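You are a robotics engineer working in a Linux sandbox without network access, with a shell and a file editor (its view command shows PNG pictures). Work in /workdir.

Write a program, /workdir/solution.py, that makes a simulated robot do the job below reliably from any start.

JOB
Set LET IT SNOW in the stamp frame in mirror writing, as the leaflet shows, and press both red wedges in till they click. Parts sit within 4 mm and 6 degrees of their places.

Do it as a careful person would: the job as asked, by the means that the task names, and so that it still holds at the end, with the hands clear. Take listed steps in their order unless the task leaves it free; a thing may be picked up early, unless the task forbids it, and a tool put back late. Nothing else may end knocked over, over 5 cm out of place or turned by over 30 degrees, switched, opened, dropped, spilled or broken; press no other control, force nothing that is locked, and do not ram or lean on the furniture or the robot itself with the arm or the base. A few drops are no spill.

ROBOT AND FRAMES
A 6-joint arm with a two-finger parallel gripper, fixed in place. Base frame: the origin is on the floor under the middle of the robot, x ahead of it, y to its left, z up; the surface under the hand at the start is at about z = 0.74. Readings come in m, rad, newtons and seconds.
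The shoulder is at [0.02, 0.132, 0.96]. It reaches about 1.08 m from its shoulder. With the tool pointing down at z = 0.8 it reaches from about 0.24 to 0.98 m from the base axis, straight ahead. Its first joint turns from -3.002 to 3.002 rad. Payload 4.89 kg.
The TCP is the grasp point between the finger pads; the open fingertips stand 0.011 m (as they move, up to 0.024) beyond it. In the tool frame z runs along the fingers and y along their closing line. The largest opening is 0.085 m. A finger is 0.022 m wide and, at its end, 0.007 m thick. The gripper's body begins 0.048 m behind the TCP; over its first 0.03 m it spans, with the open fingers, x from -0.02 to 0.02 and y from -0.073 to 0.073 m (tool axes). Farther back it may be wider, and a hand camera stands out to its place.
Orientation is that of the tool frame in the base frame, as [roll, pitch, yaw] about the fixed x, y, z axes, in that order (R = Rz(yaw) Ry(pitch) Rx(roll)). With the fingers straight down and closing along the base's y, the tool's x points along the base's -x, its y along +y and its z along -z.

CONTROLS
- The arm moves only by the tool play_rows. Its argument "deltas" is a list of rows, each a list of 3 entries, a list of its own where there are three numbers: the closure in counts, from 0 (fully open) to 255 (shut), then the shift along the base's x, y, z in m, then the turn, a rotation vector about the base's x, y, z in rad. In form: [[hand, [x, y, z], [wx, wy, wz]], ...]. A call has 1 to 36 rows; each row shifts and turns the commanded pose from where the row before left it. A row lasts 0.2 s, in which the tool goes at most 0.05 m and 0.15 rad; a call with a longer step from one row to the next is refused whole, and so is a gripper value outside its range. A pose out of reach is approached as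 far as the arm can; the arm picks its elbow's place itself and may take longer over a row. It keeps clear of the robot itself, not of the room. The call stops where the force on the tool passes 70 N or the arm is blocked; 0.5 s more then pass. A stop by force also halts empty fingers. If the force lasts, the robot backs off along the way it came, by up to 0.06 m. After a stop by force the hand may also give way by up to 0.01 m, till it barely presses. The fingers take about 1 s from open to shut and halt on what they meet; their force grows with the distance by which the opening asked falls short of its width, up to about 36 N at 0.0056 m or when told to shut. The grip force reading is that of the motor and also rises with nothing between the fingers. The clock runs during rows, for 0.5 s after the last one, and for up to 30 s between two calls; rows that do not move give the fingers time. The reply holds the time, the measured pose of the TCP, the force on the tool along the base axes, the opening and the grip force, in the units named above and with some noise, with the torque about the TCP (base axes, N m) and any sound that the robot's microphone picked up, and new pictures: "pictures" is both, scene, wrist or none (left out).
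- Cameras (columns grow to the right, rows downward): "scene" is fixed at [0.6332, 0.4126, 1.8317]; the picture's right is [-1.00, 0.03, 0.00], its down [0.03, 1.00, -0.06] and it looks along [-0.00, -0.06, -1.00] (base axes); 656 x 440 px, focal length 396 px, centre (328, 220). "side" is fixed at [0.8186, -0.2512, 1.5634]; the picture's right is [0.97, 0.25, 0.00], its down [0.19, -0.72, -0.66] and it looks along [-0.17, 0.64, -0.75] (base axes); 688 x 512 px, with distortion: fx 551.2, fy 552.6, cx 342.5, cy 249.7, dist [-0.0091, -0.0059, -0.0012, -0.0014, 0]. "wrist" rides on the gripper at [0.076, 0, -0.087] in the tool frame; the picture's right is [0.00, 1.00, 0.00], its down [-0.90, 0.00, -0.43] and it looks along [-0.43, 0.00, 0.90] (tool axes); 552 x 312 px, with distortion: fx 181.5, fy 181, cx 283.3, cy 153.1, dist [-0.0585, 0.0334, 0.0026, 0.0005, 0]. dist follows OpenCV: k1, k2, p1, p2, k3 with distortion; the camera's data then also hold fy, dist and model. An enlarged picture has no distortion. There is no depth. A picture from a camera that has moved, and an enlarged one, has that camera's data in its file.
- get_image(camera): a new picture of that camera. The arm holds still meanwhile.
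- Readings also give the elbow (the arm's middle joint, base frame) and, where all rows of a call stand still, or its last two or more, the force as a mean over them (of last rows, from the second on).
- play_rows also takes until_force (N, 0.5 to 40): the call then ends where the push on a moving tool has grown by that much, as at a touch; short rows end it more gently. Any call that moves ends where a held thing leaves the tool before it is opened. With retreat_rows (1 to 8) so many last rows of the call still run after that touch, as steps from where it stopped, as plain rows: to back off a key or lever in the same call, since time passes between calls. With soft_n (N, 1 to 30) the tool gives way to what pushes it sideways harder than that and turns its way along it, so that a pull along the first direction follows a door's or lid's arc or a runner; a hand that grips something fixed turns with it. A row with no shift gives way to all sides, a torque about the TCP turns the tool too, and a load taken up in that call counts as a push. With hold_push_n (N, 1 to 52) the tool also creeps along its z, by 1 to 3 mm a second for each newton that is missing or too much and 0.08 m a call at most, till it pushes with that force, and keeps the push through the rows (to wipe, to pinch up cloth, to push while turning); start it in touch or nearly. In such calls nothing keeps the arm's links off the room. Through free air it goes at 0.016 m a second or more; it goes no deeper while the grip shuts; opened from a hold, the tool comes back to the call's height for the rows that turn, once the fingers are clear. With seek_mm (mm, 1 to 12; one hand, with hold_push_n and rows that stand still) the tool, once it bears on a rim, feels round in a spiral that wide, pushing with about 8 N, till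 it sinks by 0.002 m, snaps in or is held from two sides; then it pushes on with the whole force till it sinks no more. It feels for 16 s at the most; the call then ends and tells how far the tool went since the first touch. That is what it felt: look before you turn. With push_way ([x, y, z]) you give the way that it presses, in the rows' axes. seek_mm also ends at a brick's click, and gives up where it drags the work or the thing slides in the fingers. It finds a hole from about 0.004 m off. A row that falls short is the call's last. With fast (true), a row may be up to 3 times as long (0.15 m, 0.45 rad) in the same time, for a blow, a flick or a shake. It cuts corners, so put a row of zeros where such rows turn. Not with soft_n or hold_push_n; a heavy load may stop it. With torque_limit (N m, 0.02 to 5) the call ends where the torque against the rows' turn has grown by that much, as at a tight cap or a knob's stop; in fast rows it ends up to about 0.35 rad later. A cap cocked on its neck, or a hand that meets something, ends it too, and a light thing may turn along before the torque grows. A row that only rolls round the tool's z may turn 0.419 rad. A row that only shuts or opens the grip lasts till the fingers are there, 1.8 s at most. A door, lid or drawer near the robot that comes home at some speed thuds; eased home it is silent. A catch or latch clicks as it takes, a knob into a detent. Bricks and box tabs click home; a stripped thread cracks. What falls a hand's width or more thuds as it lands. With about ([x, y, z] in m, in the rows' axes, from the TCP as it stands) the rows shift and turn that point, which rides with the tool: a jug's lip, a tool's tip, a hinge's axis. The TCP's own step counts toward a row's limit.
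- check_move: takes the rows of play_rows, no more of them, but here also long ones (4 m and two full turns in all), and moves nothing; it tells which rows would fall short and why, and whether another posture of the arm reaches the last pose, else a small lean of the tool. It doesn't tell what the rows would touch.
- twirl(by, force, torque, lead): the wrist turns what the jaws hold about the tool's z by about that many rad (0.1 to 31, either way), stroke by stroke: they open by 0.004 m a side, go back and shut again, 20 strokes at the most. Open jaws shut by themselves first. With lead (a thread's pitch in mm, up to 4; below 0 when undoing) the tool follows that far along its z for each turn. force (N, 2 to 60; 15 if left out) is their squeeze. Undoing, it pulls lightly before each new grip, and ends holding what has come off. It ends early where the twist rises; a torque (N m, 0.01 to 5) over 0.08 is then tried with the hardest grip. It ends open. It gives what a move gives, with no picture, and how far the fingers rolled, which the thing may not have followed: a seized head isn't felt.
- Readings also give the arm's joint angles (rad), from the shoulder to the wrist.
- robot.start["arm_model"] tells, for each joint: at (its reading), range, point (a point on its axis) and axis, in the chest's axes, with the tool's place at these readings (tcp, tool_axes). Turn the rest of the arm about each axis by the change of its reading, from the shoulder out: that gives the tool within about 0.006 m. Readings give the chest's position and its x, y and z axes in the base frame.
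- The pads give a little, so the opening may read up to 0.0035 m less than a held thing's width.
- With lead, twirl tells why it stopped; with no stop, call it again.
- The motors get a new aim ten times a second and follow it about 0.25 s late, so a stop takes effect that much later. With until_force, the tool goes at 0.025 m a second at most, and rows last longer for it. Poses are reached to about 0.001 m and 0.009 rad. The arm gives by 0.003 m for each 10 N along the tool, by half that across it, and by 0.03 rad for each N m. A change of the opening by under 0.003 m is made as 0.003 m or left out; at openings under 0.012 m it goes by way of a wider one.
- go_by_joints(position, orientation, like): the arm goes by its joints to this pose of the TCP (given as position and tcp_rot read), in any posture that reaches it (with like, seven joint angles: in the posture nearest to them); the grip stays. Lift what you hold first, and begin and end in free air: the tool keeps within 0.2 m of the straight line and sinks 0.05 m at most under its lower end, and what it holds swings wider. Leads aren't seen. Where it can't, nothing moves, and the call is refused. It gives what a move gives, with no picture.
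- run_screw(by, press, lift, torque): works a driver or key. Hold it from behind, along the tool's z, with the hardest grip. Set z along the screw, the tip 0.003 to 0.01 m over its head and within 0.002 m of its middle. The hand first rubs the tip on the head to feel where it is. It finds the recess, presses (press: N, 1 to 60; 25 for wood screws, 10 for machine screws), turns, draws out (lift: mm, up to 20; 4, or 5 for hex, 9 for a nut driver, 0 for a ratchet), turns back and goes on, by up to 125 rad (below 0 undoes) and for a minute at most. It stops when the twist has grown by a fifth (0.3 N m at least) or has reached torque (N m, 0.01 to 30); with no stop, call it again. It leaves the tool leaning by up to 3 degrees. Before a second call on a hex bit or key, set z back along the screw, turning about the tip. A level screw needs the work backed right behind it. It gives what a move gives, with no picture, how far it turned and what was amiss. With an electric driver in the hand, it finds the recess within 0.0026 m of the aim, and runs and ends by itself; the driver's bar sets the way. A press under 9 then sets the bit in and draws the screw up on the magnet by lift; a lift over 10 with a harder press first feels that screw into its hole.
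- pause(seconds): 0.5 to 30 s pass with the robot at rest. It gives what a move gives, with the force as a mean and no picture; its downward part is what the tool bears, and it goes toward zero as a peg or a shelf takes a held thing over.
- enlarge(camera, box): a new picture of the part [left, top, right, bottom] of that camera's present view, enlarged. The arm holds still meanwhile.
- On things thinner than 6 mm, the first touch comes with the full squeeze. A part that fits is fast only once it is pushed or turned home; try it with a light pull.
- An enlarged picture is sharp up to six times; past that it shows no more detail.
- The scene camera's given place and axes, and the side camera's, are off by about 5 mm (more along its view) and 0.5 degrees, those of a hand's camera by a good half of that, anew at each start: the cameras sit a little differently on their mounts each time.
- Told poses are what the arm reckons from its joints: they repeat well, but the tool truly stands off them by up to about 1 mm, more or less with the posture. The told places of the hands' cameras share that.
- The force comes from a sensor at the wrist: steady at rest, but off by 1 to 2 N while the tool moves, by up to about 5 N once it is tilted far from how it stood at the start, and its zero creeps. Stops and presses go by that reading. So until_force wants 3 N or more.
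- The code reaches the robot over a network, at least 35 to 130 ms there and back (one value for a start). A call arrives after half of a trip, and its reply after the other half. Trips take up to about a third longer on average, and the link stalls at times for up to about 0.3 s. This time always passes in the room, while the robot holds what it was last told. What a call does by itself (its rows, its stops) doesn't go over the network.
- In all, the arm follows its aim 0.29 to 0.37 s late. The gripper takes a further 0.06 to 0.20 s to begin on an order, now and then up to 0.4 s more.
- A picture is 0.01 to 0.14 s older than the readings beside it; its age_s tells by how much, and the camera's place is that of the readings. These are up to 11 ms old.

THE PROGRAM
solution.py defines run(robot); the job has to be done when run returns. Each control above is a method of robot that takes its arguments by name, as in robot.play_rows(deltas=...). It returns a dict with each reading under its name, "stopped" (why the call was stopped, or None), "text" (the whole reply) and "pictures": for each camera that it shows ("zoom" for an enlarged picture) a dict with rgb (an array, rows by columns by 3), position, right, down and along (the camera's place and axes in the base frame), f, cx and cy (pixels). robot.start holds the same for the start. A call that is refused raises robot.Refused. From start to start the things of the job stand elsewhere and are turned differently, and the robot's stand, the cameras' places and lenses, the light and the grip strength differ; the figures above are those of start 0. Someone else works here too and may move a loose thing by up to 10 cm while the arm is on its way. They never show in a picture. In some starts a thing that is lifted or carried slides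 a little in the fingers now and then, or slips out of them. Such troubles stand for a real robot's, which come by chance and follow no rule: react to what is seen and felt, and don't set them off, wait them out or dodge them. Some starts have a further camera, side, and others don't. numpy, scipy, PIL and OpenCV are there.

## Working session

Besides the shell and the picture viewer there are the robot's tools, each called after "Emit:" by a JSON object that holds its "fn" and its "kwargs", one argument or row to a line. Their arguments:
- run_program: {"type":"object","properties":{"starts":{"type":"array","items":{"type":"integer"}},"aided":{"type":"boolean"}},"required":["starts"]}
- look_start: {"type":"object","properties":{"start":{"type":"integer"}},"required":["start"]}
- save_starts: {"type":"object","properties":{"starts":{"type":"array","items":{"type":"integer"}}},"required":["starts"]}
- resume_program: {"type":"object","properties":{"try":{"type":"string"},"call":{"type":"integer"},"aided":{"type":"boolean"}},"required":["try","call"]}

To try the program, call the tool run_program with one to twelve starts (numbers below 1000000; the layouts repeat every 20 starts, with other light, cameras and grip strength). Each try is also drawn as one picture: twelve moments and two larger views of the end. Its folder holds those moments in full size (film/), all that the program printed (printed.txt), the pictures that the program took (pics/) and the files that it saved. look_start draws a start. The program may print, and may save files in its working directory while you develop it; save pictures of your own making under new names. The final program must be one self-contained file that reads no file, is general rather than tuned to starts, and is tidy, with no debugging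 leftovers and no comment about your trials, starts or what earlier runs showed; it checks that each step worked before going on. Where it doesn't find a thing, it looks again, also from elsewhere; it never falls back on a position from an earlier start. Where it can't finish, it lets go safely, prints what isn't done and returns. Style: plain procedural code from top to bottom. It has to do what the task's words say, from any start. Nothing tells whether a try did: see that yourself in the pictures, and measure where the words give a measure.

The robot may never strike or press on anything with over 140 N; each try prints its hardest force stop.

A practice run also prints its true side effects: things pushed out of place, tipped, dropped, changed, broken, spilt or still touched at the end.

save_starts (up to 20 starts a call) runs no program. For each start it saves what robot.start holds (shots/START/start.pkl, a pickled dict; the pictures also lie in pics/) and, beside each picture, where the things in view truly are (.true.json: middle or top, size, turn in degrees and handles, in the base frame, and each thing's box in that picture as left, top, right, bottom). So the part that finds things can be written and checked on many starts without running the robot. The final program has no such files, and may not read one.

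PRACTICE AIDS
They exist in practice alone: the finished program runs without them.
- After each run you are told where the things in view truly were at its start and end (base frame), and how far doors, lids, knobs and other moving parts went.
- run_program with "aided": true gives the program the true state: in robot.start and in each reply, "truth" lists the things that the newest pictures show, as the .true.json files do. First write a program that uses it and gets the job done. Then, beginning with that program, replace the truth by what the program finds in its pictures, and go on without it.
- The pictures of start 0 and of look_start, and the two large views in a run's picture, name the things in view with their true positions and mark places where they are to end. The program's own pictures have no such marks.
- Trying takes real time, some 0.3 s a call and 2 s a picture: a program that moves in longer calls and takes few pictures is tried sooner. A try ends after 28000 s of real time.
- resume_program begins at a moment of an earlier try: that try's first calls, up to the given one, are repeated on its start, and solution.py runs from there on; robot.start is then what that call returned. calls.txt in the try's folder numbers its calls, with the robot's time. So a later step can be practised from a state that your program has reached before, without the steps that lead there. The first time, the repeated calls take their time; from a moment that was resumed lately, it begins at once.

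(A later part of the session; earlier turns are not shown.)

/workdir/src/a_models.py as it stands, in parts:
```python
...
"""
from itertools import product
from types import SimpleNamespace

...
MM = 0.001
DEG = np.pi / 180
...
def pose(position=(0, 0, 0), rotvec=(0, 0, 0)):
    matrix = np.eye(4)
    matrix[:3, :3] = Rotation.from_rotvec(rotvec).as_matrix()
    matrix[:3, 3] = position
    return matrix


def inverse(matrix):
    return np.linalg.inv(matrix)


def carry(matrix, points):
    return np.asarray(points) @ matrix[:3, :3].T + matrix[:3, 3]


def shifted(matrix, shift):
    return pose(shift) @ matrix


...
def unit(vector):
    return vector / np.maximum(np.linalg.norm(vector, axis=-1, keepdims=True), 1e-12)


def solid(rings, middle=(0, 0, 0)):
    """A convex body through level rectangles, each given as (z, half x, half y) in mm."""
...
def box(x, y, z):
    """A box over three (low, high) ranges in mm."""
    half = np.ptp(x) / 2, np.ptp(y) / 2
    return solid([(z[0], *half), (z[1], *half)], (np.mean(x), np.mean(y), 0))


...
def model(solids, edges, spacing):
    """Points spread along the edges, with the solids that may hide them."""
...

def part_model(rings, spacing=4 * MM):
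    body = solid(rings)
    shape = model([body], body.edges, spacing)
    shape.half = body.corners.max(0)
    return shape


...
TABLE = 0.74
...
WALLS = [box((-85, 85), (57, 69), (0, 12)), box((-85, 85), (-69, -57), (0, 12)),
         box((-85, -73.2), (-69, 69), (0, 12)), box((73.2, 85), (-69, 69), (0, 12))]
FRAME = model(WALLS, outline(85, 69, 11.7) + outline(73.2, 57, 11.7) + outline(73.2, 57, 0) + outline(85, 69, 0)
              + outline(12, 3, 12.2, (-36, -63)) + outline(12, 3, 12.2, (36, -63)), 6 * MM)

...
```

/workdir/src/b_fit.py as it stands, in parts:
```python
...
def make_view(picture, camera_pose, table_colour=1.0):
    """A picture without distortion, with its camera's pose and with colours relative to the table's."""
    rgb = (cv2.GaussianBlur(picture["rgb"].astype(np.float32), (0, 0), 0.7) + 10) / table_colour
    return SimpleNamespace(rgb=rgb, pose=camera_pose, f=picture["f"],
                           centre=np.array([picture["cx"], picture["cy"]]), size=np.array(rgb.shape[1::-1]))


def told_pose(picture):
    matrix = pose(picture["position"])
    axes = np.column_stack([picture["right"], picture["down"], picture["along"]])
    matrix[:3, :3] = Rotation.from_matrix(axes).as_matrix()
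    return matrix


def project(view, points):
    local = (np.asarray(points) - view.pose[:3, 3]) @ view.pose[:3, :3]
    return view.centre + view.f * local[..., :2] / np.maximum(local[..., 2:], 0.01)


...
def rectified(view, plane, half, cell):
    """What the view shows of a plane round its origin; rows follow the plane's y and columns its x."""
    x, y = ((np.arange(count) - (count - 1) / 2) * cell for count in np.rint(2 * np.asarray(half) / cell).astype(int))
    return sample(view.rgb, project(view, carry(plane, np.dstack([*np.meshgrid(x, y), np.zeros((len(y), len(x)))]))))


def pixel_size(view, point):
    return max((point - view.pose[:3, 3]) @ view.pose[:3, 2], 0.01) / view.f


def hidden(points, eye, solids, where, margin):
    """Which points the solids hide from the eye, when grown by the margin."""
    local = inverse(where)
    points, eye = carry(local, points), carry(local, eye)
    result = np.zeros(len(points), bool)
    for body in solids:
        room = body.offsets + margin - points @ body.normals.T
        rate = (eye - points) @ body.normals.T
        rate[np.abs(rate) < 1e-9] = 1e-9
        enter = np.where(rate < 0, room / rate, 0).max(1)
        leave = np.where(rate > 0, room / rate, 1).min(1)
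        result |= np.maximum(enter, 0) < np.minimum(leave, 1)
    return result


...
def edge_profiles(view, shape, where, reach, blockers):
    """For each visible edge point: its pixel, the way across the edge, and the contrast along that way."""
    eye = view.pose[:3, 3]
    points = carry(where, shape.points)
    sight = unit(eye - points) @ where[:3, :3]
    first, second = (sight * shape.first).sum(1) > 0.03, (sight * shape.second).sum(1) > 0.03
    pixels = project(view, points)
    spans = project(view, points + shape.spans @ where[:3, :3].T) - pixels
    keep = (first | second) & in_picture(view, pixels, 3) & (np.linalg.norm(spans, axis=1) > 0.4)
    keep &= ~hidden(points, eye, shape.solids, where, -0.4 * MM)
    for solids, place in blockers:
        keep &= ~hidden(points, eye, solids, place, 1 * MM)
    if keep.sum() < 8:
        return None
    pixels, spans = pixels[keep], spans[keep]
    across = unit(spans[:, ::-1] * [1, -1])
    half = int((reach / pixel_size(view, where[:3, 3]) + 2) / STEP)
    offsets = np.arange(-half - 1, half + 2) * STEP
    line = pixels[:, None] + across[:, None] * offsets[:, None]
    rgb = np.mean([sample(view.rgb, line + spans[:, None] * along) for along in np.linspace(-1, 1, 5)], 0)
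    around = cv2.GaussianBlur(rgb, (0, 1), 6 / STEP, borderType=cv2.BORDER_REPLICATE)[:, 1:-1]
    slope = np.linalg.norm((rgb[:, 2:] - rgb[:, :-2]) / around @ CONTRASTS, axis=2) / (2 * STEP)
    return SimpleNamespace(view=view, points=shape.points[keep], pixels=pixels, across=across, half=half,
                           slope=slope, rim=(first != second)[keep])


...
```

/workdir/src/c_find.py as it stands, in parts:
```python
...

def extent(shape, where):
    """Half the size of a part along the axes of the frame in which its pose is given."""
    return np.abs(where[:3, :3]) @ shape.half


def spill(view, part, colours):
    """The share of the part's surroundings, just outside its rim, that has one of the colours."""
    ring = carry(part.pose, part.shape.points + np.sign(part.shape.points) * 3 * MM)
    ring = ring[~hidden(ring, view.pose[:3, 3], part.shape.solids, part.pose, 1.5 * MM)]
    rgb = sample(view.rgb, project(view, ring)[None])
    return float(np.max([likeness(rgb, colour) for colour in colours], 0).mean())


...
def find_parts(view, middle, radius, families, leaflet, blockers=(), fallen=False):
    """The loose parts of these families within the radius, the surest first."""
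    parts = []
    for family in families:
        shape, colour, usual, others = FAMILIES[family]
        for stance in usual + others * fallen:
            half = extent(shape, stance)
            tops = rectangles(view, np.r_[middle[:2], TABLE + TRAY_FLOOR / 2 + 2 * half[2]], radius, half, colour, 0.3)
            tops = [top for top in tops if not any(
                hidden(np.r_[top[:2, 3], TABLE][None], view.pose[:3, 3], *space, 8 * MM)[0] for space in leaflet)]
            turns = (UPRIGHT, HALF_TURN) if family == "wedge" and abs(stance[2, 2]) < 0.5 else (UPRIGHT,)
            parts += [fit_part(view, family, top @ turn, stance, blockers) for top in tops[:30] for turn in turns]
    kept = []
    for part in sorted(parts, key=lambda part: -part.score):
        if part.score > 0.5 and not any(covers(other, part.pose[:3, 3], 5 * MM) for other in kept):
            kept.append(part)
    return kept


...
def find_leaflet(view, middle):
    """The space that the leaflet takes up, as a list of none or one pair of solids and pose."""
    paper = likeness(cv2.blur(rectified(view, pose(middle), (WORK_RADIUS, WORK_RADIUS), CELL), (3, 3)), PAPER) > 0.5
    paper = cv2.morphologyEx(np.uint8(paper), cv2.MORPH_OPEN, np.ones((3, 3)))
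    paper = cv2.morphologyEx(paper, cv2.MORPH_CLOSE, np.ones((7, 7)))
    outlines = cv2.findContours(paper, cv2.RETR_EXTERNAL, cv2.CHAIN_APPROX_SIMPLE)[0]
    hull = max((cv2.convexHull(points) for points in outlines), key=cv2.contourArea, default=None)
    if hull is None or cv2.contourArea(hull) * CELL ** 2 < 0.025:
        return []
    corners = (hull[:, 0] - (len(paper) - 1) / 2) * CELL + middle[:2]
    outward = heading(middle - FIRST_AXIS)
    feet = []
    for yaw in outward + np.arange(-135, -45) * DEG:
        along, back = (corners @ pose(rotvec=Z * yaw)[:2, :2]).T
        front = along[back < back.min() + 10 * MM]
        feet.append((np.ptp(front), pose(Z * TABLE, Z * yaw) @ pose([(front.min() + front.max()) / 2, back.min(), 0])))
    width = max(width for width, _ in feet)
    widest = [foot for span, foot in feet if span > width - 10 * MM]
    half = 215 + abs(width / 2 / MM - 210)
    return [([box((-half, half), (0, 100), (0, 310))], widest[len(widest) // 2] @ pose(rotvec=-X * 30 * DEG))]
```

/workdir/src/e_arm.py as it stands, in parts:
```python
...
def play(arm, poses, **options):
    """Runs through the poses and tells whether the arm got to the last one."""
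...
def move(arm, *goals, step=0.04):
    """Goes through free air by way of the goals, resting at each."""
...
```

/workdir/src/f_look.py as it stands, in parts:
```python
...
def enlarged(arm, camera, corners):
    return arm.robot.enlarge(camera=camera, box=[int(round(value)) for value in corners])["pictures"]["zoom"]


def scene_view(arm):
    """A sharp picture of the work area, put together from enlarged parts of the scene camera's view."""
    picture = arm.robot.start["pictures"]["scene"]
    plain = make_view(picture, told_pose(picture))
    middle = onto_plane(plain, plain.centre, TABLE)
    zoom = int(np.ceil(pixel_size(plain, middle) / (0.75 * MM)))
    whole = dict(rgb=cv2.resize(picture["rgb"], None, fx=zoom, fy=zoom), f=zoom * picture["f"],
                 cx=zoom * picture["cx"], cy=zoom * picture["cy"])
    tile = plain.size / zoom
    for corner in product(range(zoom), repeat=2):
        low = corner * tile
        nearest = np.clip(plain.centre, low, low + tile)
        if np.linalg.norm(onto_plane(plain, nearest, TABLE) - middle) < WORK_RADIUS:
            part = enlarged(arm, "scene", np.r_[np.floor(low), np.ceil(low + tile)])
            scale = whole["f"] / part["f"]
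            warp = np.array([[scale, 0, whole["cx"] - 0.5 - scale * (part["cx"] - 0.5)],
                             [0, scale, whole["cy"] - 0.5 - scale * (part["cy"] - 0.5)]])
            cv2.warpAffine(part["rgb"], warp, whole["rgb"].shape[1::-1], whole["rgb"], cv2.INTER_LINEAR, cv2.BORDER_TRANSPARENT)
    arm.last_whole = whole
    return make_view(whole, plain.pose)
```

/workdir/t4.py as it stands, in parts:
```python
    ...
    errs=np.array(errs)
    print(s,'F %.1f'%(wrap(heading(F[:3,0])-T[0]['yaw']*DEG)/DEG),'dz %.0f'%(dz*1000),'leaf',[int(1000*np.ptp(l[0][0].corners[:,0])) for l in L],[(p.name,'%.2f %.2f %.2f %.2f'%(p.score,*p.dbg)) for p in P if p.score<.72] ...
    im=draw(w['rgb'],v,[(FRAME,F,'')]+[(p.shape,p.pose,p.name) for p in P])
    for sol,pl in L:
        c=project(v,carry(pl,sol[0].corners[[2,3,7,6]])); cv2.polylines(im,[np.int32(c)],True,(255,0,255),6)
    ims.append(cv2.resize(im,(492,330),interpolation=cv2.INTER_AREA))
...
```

```bash
cd /workdir && python3 - <<'EOF'
s=open('src/a_models.py').read()
s=s.replace("from itertools import product\n","from functools import cache\nfrom itertools import product\n")
s=s.replace('''def part_model(rings, spacing=4 * MM):
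    body = solid(rings)
    shape = model([body], body.edges, spacing)
    shape.half = body.corners.max(0)
    return shape
''','''def solids_model(solids, spacing):
    return model(solids, [edge for body in solids for edge in body.edges], spacing)


def part_model(rings, spacing=4 * MM):
    shape = solids_model([solid(rings)], spacing)
    shape.half = shape.solids[0].corners.max(0)
    return shape


def thing(shape, where):
    return SimpleNamespace(shape=shape, pose=where)


def extent(shape, where):
    """Half the size of a part along the axes in which its pose is given."""
    return np.abs(where[:3, :3]) @ shape.half


def gap(things, others):
    """About how far the things are from the others; below zero where they overlap."""
    least = 1.0
    for pair in product(things, others):
        for one, other in (pair, pair[::-1]):
            points = carry(inverse(other.pose) @ one.pose, one.shape.points)
            least = min([least] + [(points @ body.normals.T - body.offsets).max(1).min() for body in other.shape.solids])
    return least
''')
s=s.replace('''box((73.2, 85), (-69, 69), (0, 12))]
''','''box((73.2, 85), (-69, 69), (0, 12))]
RIBS = [box((x - 2.5, x + 2.5), (-57, -51), (0, 12)) for x in (-57, -15, 15, 57)]
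''').replace("FRAME = model(WALLS, ","FRAME = model(WALLS + RIBS, ")
open('src/a_models.py','w').write(s)

s=open('src/b_fit.py').read()
s=s.replace('''def hidden(points, eye, solids, where, margin):
    """Which points the solids hide from the eye, when grown by the margin."""
    local = inverse(where)
    points, eye = carry(local, points), carry(local, eye)
    result = np.zeros(len(points), bool)
    for body in solids:
        room = body.offsets + margin - points @ body.normals.T
        rate = (eye - points) @ body.normals.T
        rate[np.abs(rate) < 1e-9] = 1e-9
        enter = np.where(rate < 0, room / rate, 0).max(1)
        leave = np.where(rate > 0, room / rate, 1).min(1)
        result |= np.maximum(enter, 0) < np.minimum(leave, 1)
    return result
''','''def hidden(view, points, things, margin):
    """Which points the things hide from the camera, when grown by the margin."""
    result = np.zeros(len(points), bool)
    for one in things:
        local = carry(inverse(one.pose), np.vstack([view.pose[:3, 3], points]))
        for body in one.shape.solids:
            room = body.offsets + margin - local[1:] @ body.normals.T
            rate = (local[0] - local[1:]) @ body.normals.T
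            rate[np.abs(rate) < 1e-9] = 1e-9
            enter = np.where(rate < 0, room / rate, 0).max(1)
            leave = np.where(rate > 0, room / rate, 1).min(1)
            result |= np.maximum(enter, 0) < np.minimum(leave, 1)
    return result
''')
s=s.replace('''    keep &= ~hidden(points, eye, shape.solids, where, -0.4 * MM)
    for solids, place in blockers:
        keep &= ~hidden(points, eye, solids, place, 1 * MM)
''','''    keep &= ~hidden(view, points, [thing(shape, where)], -0.4 * MM) & ~hidden(view, points, blockers, 0.5 * MM)
''').replace('''    eye = view.pose[:3, 3]
    points = carry(where, shape.points)
    sight = unit(eye - points)''','''    points = carry(where, shape.points)
    sight = unit(view.pose[:3, 3] - points)''')
open('src/b_fit.py','w').write(s)

s=open('src/c_find.py').read()
a=s.index("def extent("); b=s.index("def spill")
s=s[:a]+s[b:]
s=s.replace('''    ring = ring[~hidden(ring, view.pose[:3, 3], part.shape.solids, part.pose, 1.5 * MM)]
''','''    ring = ring[~hidden(view, 2 * ring - view.pose[:3, 3], [part], 1.5 * MM)]
''')
s=s.replace('''            tops = [top for top in tops if not any(
                hidden(np.r_[top[:2, 3], TABLE][None], view.pose[:3, 3], *space, 8 * MM)[0] for space in leaflet)]
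''','''            tops = [top for top in tops if not hidden(view, np.r_[top[:2, 3], TABLE][None], leaflet, 8 * MM)[0]]
''')
s=s.replace('"""The space that the leaflet takes up, as a list of none or one pair of solids and pose."""','"""The space that the leaflet takes up, as a list of one thing, or of none."""')
s=s.replace('''    return [([box((-half, half), (0, 100), (0, 310))], widest[len(widest) // 2] @ pose(rotvec=-X * 30 * DEG))]
''','''    sheet = solids_model([box((-half, half), (0, 100), (0, 310))], 15 * MM)
    return [thing(sheet, widest[len(widest) // 2] @ pose(rotvec=-X * 30 * DEG))]
''')
open('src/c_find.py','w').write(s)
s=open('t4.py').read()
s=s.replace("l[0][0].corners","l.shape.solids[0].corners").replace("    for sol,pl in L:\n","    for sol,pl in [(l.shape.solids,l.pose) for l in L]:\n")
open('t4.py','w').write(s)
EOF
cat >> src/e_arm.py <<'EOF'


def rise(arm, height):
    """Goes straight up till the TCP is at least at this height."""
    if arm.aim[2, 3] < height - 1 * MM:
        move(arm, shifted(arm.aim, Z * (height - arm.aim[2, 3])), step=15 * MM)


# ---------------------------------------------------------------- the hand

WIDE_OPEN = 85 * MM
CAMERA_BODY = solids_model([box((62, 102), (-16, 16), (-120, -78))], 8 * MM)


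def fingertip(opening):
    """How far the fingertips stand beyond the TCP."""
    return np.interp(opening / MM, [0, 10, 18, 28, 35, 45, 65, 85], [24.2, 24.7, 24.6, 24, 23.1, 21.9, 17.9, 11.1]) * MM


@cache
def gripper_shape(opening_mm):
    tip, inner = fingertip(opening_mm * MM) / MM, opening_mm / 2
    solids = [box((-38, 38), (-40, 40), (-170, -70)), box((-20, 20), (-inner - 35, inner + 35), (-78, -48))]
    for side in (1, -1):
        solids += [box((-11, 11), (side * inner, side * (inner + thickness)), span) for thickness, span in
                   [(7, (tip - 6, tip)), (13.5, (tip - 38, tip - 6)), (30, (-48, tip - 38))]]
    return solids_model(solids, 4 * MM)


def gripper(tool, opening):
    return thing(gripper_shape(round(opening / MM)), tool)


def hand(tool, opening):
    return [gripper(tool, opening), thing(CAMERA_BODY, tool)]


def set_opening(arm, opening):
    """Drives the fingers to an opening; at zero they shut with their whole force."""
    closure = int(np.clip(round((85.4 * MM - opening) / (0.334 * MM)), 0, 255))
    if closure != arm.closure:
        arm.closure = closure
        play(arm, [arm.aim] * 3)
EOF
python3 t4.py 0 10 13 14 15
cat >> src/f_look.py <<'EOF'


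def wrist_view(arm, point, half):
    """An enlarged picture from the hand's camera that reaches at least so far round the point."""
    plain = make_view(arm.robot.start["pictures"]["wrist"], arm.tool @ arm.mount)
    span = plain.size * np.clip(2 * half / pixel_size(plain, point) / plain.size[1], 1 / 6, 1)
    low = np.clip(project(plain, point) - span / 2, 0, plain.size - span)
    return make_view(enlarged(arm, "wrist", np.r_[low, low + span]), plain.pose, arm.table_colour)


def in_the_way(arm):
    """What the hand and its load hide from the hand's camera."""
    held = [thing(arm.held.shape, arm.tool @ arm.held.grip)] if arm.held else []
    return [gripper(arm.tool, arm.reply["grip_width"])] + held
EOF
python3 - <<'EOF'
s=open('/workdir/src/f_look.py').read()
s=s.replace('''def scene_view(arm):
    """A sharp picture of the work area, put together from enlarged parts of the scene camera's view."""
    picture = arm.robot.start["pictures"]["scene"]
    plain = make_view(picture, told_pose(picture))
''','''def scene_view(arm, camera_pose):
    """A sharp picture of the work area, put together from enlarged parts of the scene camera's view."""
    picture = arm.robot.start["pictures"]["scene"]
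    plain = make_view(picture, camera_pose)
''')
s=s.replace('''    whole = dict(rgb=cv2.resize(picture["rgb"], None, fx=zoom, fy=zoom), f=zoom * picture["f"],
                 cx=zoom * picture["cx"], cy=zoom * picture["cy"])
''','''    whole = {key: zoom * picture[key] for key in ("f", "cx", "cy")}
    whole["rgb"] = np.zeros((*(zoom * plain.size[::-1]), 3), np.uint8)
''')
s=s.replace('''    arm.last_whole = whole
    return make_view(whole, plain.pose)
''','''    view = make_view(whole, camera_pose)
    view.rgb /= np.median(rectified(view, pose(middle), (0.4, 0.4), 10 * MM), (0, 1))
    return view
''')
open('/workdir/src/f_look.py','w').write(s)
EOF
```

```text
0 F -0.3 dz -5 leaf [430] [('bar', '0.66 0.82 0.91 0.73')] maxerr 2.2 minscore 0.85 [] [('wedge', 0.94), ('bar', 0.66)] t 0.3 2.6
10 F 0.1 dz 12 leaf [433] [('O', '0.72 0.72 0.92 0.92')] maxerr 4.5 minscore 0.72 [] [('wedge', 0.73)] t 0.3 2.7
13 F -0.1 dz 0 leaf [430] [('bar', '0.63 0.90 0.57 0.96')] maxerr 2.8 minscore 0.78 [] [('wedge', 0.75), ('bar', 0.63)] t 0.3 2.7
14 F 0.9 dz 3 leaf [431] [] maxerr 7.0 minscore 0.89 [] [('wedge', 0.99)] t 0.3 2.8
15 F 0.2 dz -8 leaf [432] [('bar', '0.58 0.77 0.80 0.69'), ('blank', '0.51 0.51 0.94 0.99')] maxerr 4.6 minscore 0.80 [] [('wedge', 0.78), ('bar', 0.58), ('blank', 0.51)] t 0.3 2.9
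```

```bash
cd /workdir && ls -la . src && cat build.py dev.py && cat src/a_models.py
```

```text
.:
total 148
drwxr-xr-x  8 agent agent  4096 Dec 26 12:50 .
drwxr-xr-x 22 root  root   4096 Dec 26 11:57 ..
-rw-r--r--  1 agent agent   250 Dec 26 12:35 build.py
drwxr-xr-x  2 agent agent  4096 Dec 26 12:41 data
-rw-r--r--  1 agent agent  1288 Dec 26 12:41 dev.py
-rw-r--r--  1 agent agent   863 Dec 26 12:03 e1.py
-rw-r--r--  1 agent agent  1728 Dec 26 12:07 e2.py
-rw-r--r--  1 agent agent  1717 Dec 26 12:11 e3.py
-rw-r--r--  1 agent agent  1558 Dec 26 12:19 e4.py
-rw-r--r--  1 agent agent  1936 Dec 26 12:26 e5.py
-rw-r--r--  1 agent agent  2105 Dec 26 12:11 explib.py
-rw-r--r--  1 agent agent   540 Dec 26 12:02 mont.py
-rw-r--r--  1 agent agent   278 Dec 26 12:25 mount1.pkl
drwxr-xr-x  2 agent agent  4096 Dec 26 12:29 pics
drwxr-xr-x 39 agent agent  4096 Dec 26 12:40 runs
drwxr-xr-x 22 agent agent  4096 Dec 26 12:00 shots
-rw-r--r--  1 agent agent 18613 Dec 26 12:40 solution.py
drwxr-xr-x  2 agent agent  4096 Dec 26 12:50 src
drwxr-xr-x  3 agent agent  4096 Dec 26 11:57 start0
-rw-r--r--  1 agent agent   939 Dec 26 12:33 t1.py
-rw-r--r--  1 agent agent   125 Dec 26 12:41 t2.py
-rw-r--r--  1 agent agent  1623 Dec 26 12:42 t3.py
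-rw-r--r--  1 agent agent  2175 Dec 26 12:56 t4.py
-rw-r--r--  1 agent agent   996 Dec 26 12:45 t5.py
-rw-r--r--  1 agent agent  1525 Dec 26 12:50 t6.py
-rw-r--r--  1 agent agent   364 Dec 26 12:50 t7.py
-rw-r--r--  1 agent agent  1458 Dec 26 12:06 v1.py
-rw-r--r--  1 agent agent  1414 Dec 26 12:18 v2.py
-rw-r--r--  1 agent agent  2282 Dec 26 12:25 v3.py
-rw-r--r--  1 agent agent  1577 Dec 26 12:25 v4.py
-rw-r--r--  1 agent agent   902 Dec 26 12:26 v5.py
-rw-r--r--  1 agent agent   725 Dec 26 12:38 x1.py
-rw-r--r--  1 agent agent   781 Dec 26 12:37 x2.py

src:
total 52
drwxr-xr-x 2 agent agent 4096 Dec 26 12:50 .
drwxr-xr-x 8 agent agent 4096 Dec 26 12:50 ..
-rw-r--r-- 1 agent agent 7433 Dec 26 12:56 a_models.py
-rw-r--r-- 1 agent agent 8328 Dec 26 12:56 b_fit.py
-rw-r--r-- 1 agent agent 8840 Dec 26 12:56 c_find.py
-rw-r--r-- 1 agent agent 5183 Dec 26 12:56 e_arm.py
-rw-r--r-- 1 agent agent 2262 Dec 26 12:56 f_look.py
import glob,sys
files=sorted(glob.glob('/workdir/src/[a-y]_*.py'))
if len(sys.argv)>1 and sys.argv[1]=='final': files+=['/workdir/src/z_run.py']
else: files+=sys.argv[1:]
open('/workdir/solution.py','w').write(''.join(open(f).read() for f in files))
import pickle,glob,json,time
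for f in sorted(glob.glob('/workdir/src/[a-y]_*.py')): exec(compile(open(f).read(),f,'exec'))
def toolT(p): T=pose(p[0]); T[:3,:3]=p[1]; return T
def draw(rgb,view,items,scale=1):
    im=cv2.resize(rgb,None,fx=scale,fy=scale,interpolation=cv2.INTER_CUBIC) if scale!=1 else rgb.copy()
    im=np.ascontiguousarray(im)
    for shape,where,label in items:
        e=edge_profiles(view,shape,where,1*MM,())
        if e is None: continue
        for p in e.pixels: cv2.circle(im,tuple(((p*scale-.5)*16).astype(int)),14,(0,255,255),-1,cv2.LINE_AA,4)
        if label: cv2.putText(im,label,tuple((e.pixels.min(0)*scale).astype(int)),0,0.5,(255,255,0),1,cv2.LINE_AA)
    return im
def save(ims,f='/workdir/pics/a.png',cols=3):
    h=max(i.shape[0] for i in ims);w=max(i.shape[1] for i in ims);rows=-(-len(ims)//cols)
    W=np.zeros((h*rows,w*cols,3),np.uint8)
    for j,i in enumerate(ims): W[(j//cols)*h:(j//cols)*h+i.shape[0],(j%cols)*w:(j%cols)*w+i.shape[1]]=i
    cv2.imwrite(f,W[...,::-1])
np.set_printoptions(precision=3,suppress=True,linewidth=160)
def survey(s):
    whole,P,truth,tool=pickle.load(open(f'/workdir/data/survey{s}.pkl','rb'))
    T=json.load(open(f'/workdir/shots/{s}/pics/000_scene.true.json'))['things']
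    return whole,make_view(whole,P),T
"""Sets LET IT SNOW in the stamp frame in mirror writing and presses both wedges home.

Poses are 4 x 4 matrices in the base frame, in metres.  The origin of a part is the middle of its
body; the origin of the frame is the middle of its floor, with the red marks on the -y side.
"""
from functools import cache
from itertools import product
from types import SimpleNamespace

import cv2
import numpy as np
from scipy.optimize import least_squares
from scipy.spatial.transform import Rotation

MM = 0.001
DEG = np.pi / 180
X, Y, Z = np.eye(3)


# ---------------------------------------------------------------- geometry

def pose(position=(0, 0, 0), rotvec=(0, 0, 0)):
    matrix = np.eye(4)
    matrix[:3, :3] = Rotation.from_rotvec(rotvec).as_matrix()
    matrix[:3, 3] = position
    return matrix


def inverse(matrix):
    return np.linalg.inv(matrix)


def carry(matrix, points):
    return np.asarray(points) @ matrix[:3, :3].T + matrix[:3, 3]


def shifted(matrix, shift):
    return pose(shift) @ matrix


def turned(matrix, rotvec, pivot=None):
    """The pose turned about the base's axes, round its own origin or round a pivot."""
    pivot = matrix[:3, 3] if pivot is None else pivot
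    return pose(pivot, rotvec) @ pose(-pivot) @ matrix


def rotvec_between(start, end):
    return Rotation.from_matrix(end[:3, :3] @ start[:3, :3].T).as_rotvec()


def apart(first, second):
    """The level distance between two poses."""
    return np.linalg.norm(first[:2, 3] - second[:2, 3])


def heading(vector):
    return np.arctan2(vector[1], vector[0])


def level(angle):
    return np.array([np.cos(angle), np.sin(angle), 0.0])


def wrap(angle):
    return (angle + np.pi) % (2 * np.pi) - np.pi


def unit(vector):
    return vector / np.maximum(np.linalg.norm(vector, axis=-1, keepdims=True), 1e-12)


def solid(rings, middle=(0, 0, 0)):
    """A convex body through level rectangles, each given as (z, half x, half y) in mm."""
    signs = np.array([[1, 1], [-1, 1], [-1, -1], [1, -1]])
    corners = np.array([[[*(sign * ring[1:]), ring[0]] for sign in signs] for ring in np.array(rings, float)])
    corners = (corners + middle) * MM
    bands = [[unit(np.cross(low[(k + 1) % 4] - low[k], high[k] - low[k])) for k in range(4)]
             for low, high in zip(corners, corners[1:])]
    faces = [[-Z] * 4] + bands + [[Z] * 4]
    edges = [(ring[k], ring[(k + 1) % 4], faces[i][k], faces[i + 1][k])
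             for i, ring in enumerate(corners) for k in range(4)]
    edges += [(corners[i][k], corners[i + 1][k], band[k - 1], band[k])
              for i, band in enumerate(bands) for k in range(4)]
    normals = np.array([-Z, Z] + [normal for band in bands for normal in band])
    corners = corners.reshape(-1, 3)
    return SimpleNamespace(corners=corners, edges=edges, normals=normals, offsets=(corners @ normals.T).max(0))


def box(x, y, z):
    """A box over three (low, high) ranges in mm."""
    half = np.ptp(x) / 2, np.ptp(y) / 2
    return solid([(z[0], *half), (z[1], *half)], (np.mean(x), np.mean(y), 0))


def outline(half_x, half_y, z, middle=(0, 0)):
    """The four edges of a level rectangle in mm that is seen from above."""
    return [(a, b, Z, Z) for a, b, _, _ in solid([(z, half_x, half_y), (z + 1, half_x, half_y)], (*middle, 0)).edges[:4]]


def model(solids, edges, spacing):
    """Points spread along the edges, with the solids that may hide them."""
    rows = []
    for a, b, first, second in edges:
        length = np.linalg.norm(b - a)
        count = int(round(length / spacing))
        rows += [(a + (b - a) * (k + 0.5) / count, (b - a) / count * 0.35, first, second) for k in range(count)]
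    points, spans, first, second = np.array(rows).transpose(1, 0, 2)
    return SimpleNamespace(solids=solids, points=points, spans=spans, first=first, second=second)


def solids_model(solids, spacing):
    return model(solids, [edge for body in solids for edge in body.edges], spacing)


def part_model(rings, spacing=4 * MM):
    shape = solids_model([solid(rings)], spacing)
    shape.half = shape.solids[0].corners.max(0)
    return shape


def thing(shape, where):
    return SimpleNamespace(shape=shape, pose=where)


def extent(shape, where):
    """Half the size of a part along the axes in which its pose is given."""
    return np.abs(where[:3, :3]) @ shape.half


def gap(things, others):
    """About how far the things are from the others; below zero where they overlap."""
    least = 1.0
    for pair in product(things, others):
        for one, other in (pair, pair[::-1]):
            points = carry(inverse(other.pose) @ one.pose, one.shape.points)
            least = min([least] + [(points @ body.normals.T - body.offsets).max(1).min() for body in other.shape.solids])
    return least


# ---------------------------------------------------------------- the things of the job

TABLE = 0.74
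WORK_RADIUS = 0.55
FLOOR = 6 * MM
WALL = 12 * MM
INSIDE_X, INSIDE_Y = 73.2 * MM, 57 * MM
POCKET_X = 36 * MM
TRAY_FLOOR = 4.8 * MM
RELIEF = 2.5 * MM

STAMP = part_model([(-12.5, 10.5, 13.5), (-11, 12, 15), (11.9, 12, 15), (12.5, 11.4, 14.4)])
BLANK = part_model([(-12, 10.5, 13.5), (-10.5, 12, 15), (11.4, 12, 15), (12, 11.4, 14.4)])
BAR = part_model([(-7.5, 71.2, 7.7), (-6.2, 72.5, 9), (7.5, 72.5, 9)], 6 * MM)
WEDGE = part_model([(-12, 15.6, 5.6), (-4, 18, 8), (11, 18, 8), (12, 17, 7)], 3 * MM)

WALLS = [box((-85, 85), (57, 69), (0, 12)), box((-85, 85), (-69, -57), (0, 12)),
         box((-85, -73.2), (-69, 69), (0, 12)), box((73.2, 85), (-69, 69), (0, 12))]
RIBS = [box((x - 2.5, x + 2.5), (-57, -51), (0, 12)) for x in (-57, -15, 15, 57)]
FRAME = model(WALLS + RIBS, outline(85, 69, 11.7) + outline(73.2, 57, 11.7) + outline(73.2, 57, 0) + outline(85, 69, 0)
              + outline(12, 3, 12.2, (-36, -63)) + outline(12, 3, 12.2, (36, -63)), 6 * MM)

# Colours relative to the table's, as logarithms of red / green, green / blue and brightness, with their spreads.
WOOD = (0.14, 0.18, 0.1), (0.05, 0.06, 0.4)
GREY = (0.03, -0.02, 0.0), (0.035, 0.04, 0.3)
BROWN = (0.31, 0.24, -0.6), (0.08, 0.08, 0.4)
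RED = (1.1, 0.07, -0.6), (0.3, 0.15, 0.6)
BLACK = (0.02, -0.03, -0.7), (0.06, 0.06, 0.2)
TIMBER = (0.24, 0.34, -0.1), (0.06, 0.06, 0.5)
PAPER = (0.047, 0.03, 0.32), (0.014, 0.02, 0.08)


def snowflake():
    arms = [level((90 + 60 * k) * DEG) for k in range(6)]
    twigs = [[5.6 * arm, 5.6 * arm + 3.3 * level(heading(arm) + side * 45 * DEG)] for arm in arms for side in (1, -1)]
    return [np.array(line)[:, :2] for line in [[0 * arm, 8.7 * arm] for arm in arms] + twigs]


HALF_S = np.array([(0, 0), (3.5, 1.2), (5.6, 4.5), (3.5, 7.8), (0, 9), (-4.5, 7)])

# The mirrored signs on the stamps: the width of the stroke and its lines, in mm.
SIGNS = {
    "L": (4, [[(5, 9), (5, -9), (-5.5, -9)]]),
    "E": (4, [[(-5, 9), (5, 9), (5, -9), (-5, -9)], [(5, 0), (-3, 0)]]),
    "T": (4, [[(-6, 9), (6, 9)], [(0, 9), (0, -9)]]),
    "I": (4, [[(0, 9), (0, -9)]]),
    "S": (4, [HALF_S, -HALF_S]),
    "N": (4, [[(-6, 9), (-6, -9), (6, 9), (6, -9)]]),
    "O": (4, [[level(angle)[:2] * (6.5, 9) for angle in np.linspace(0, 2 * np.pi, 25)]]),
    "W": (3.2, [[(-8.2, 9.5), (-4.3, -8.5), (0, 3.7), (4.3, -8.5), (8.2, 9.5)]]),
    "snowflake": (1.8, snowflake()),
}
ONE_WAY_UP = ("L", "E", "T", "W")

# The rows as seen from above with the red marks nearest, from left to right.
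ROWS = [["T", "I", "blank", "T", "E", "L"], ["snowflake", "W", "O", "N", "S", "snowflake"]]
```

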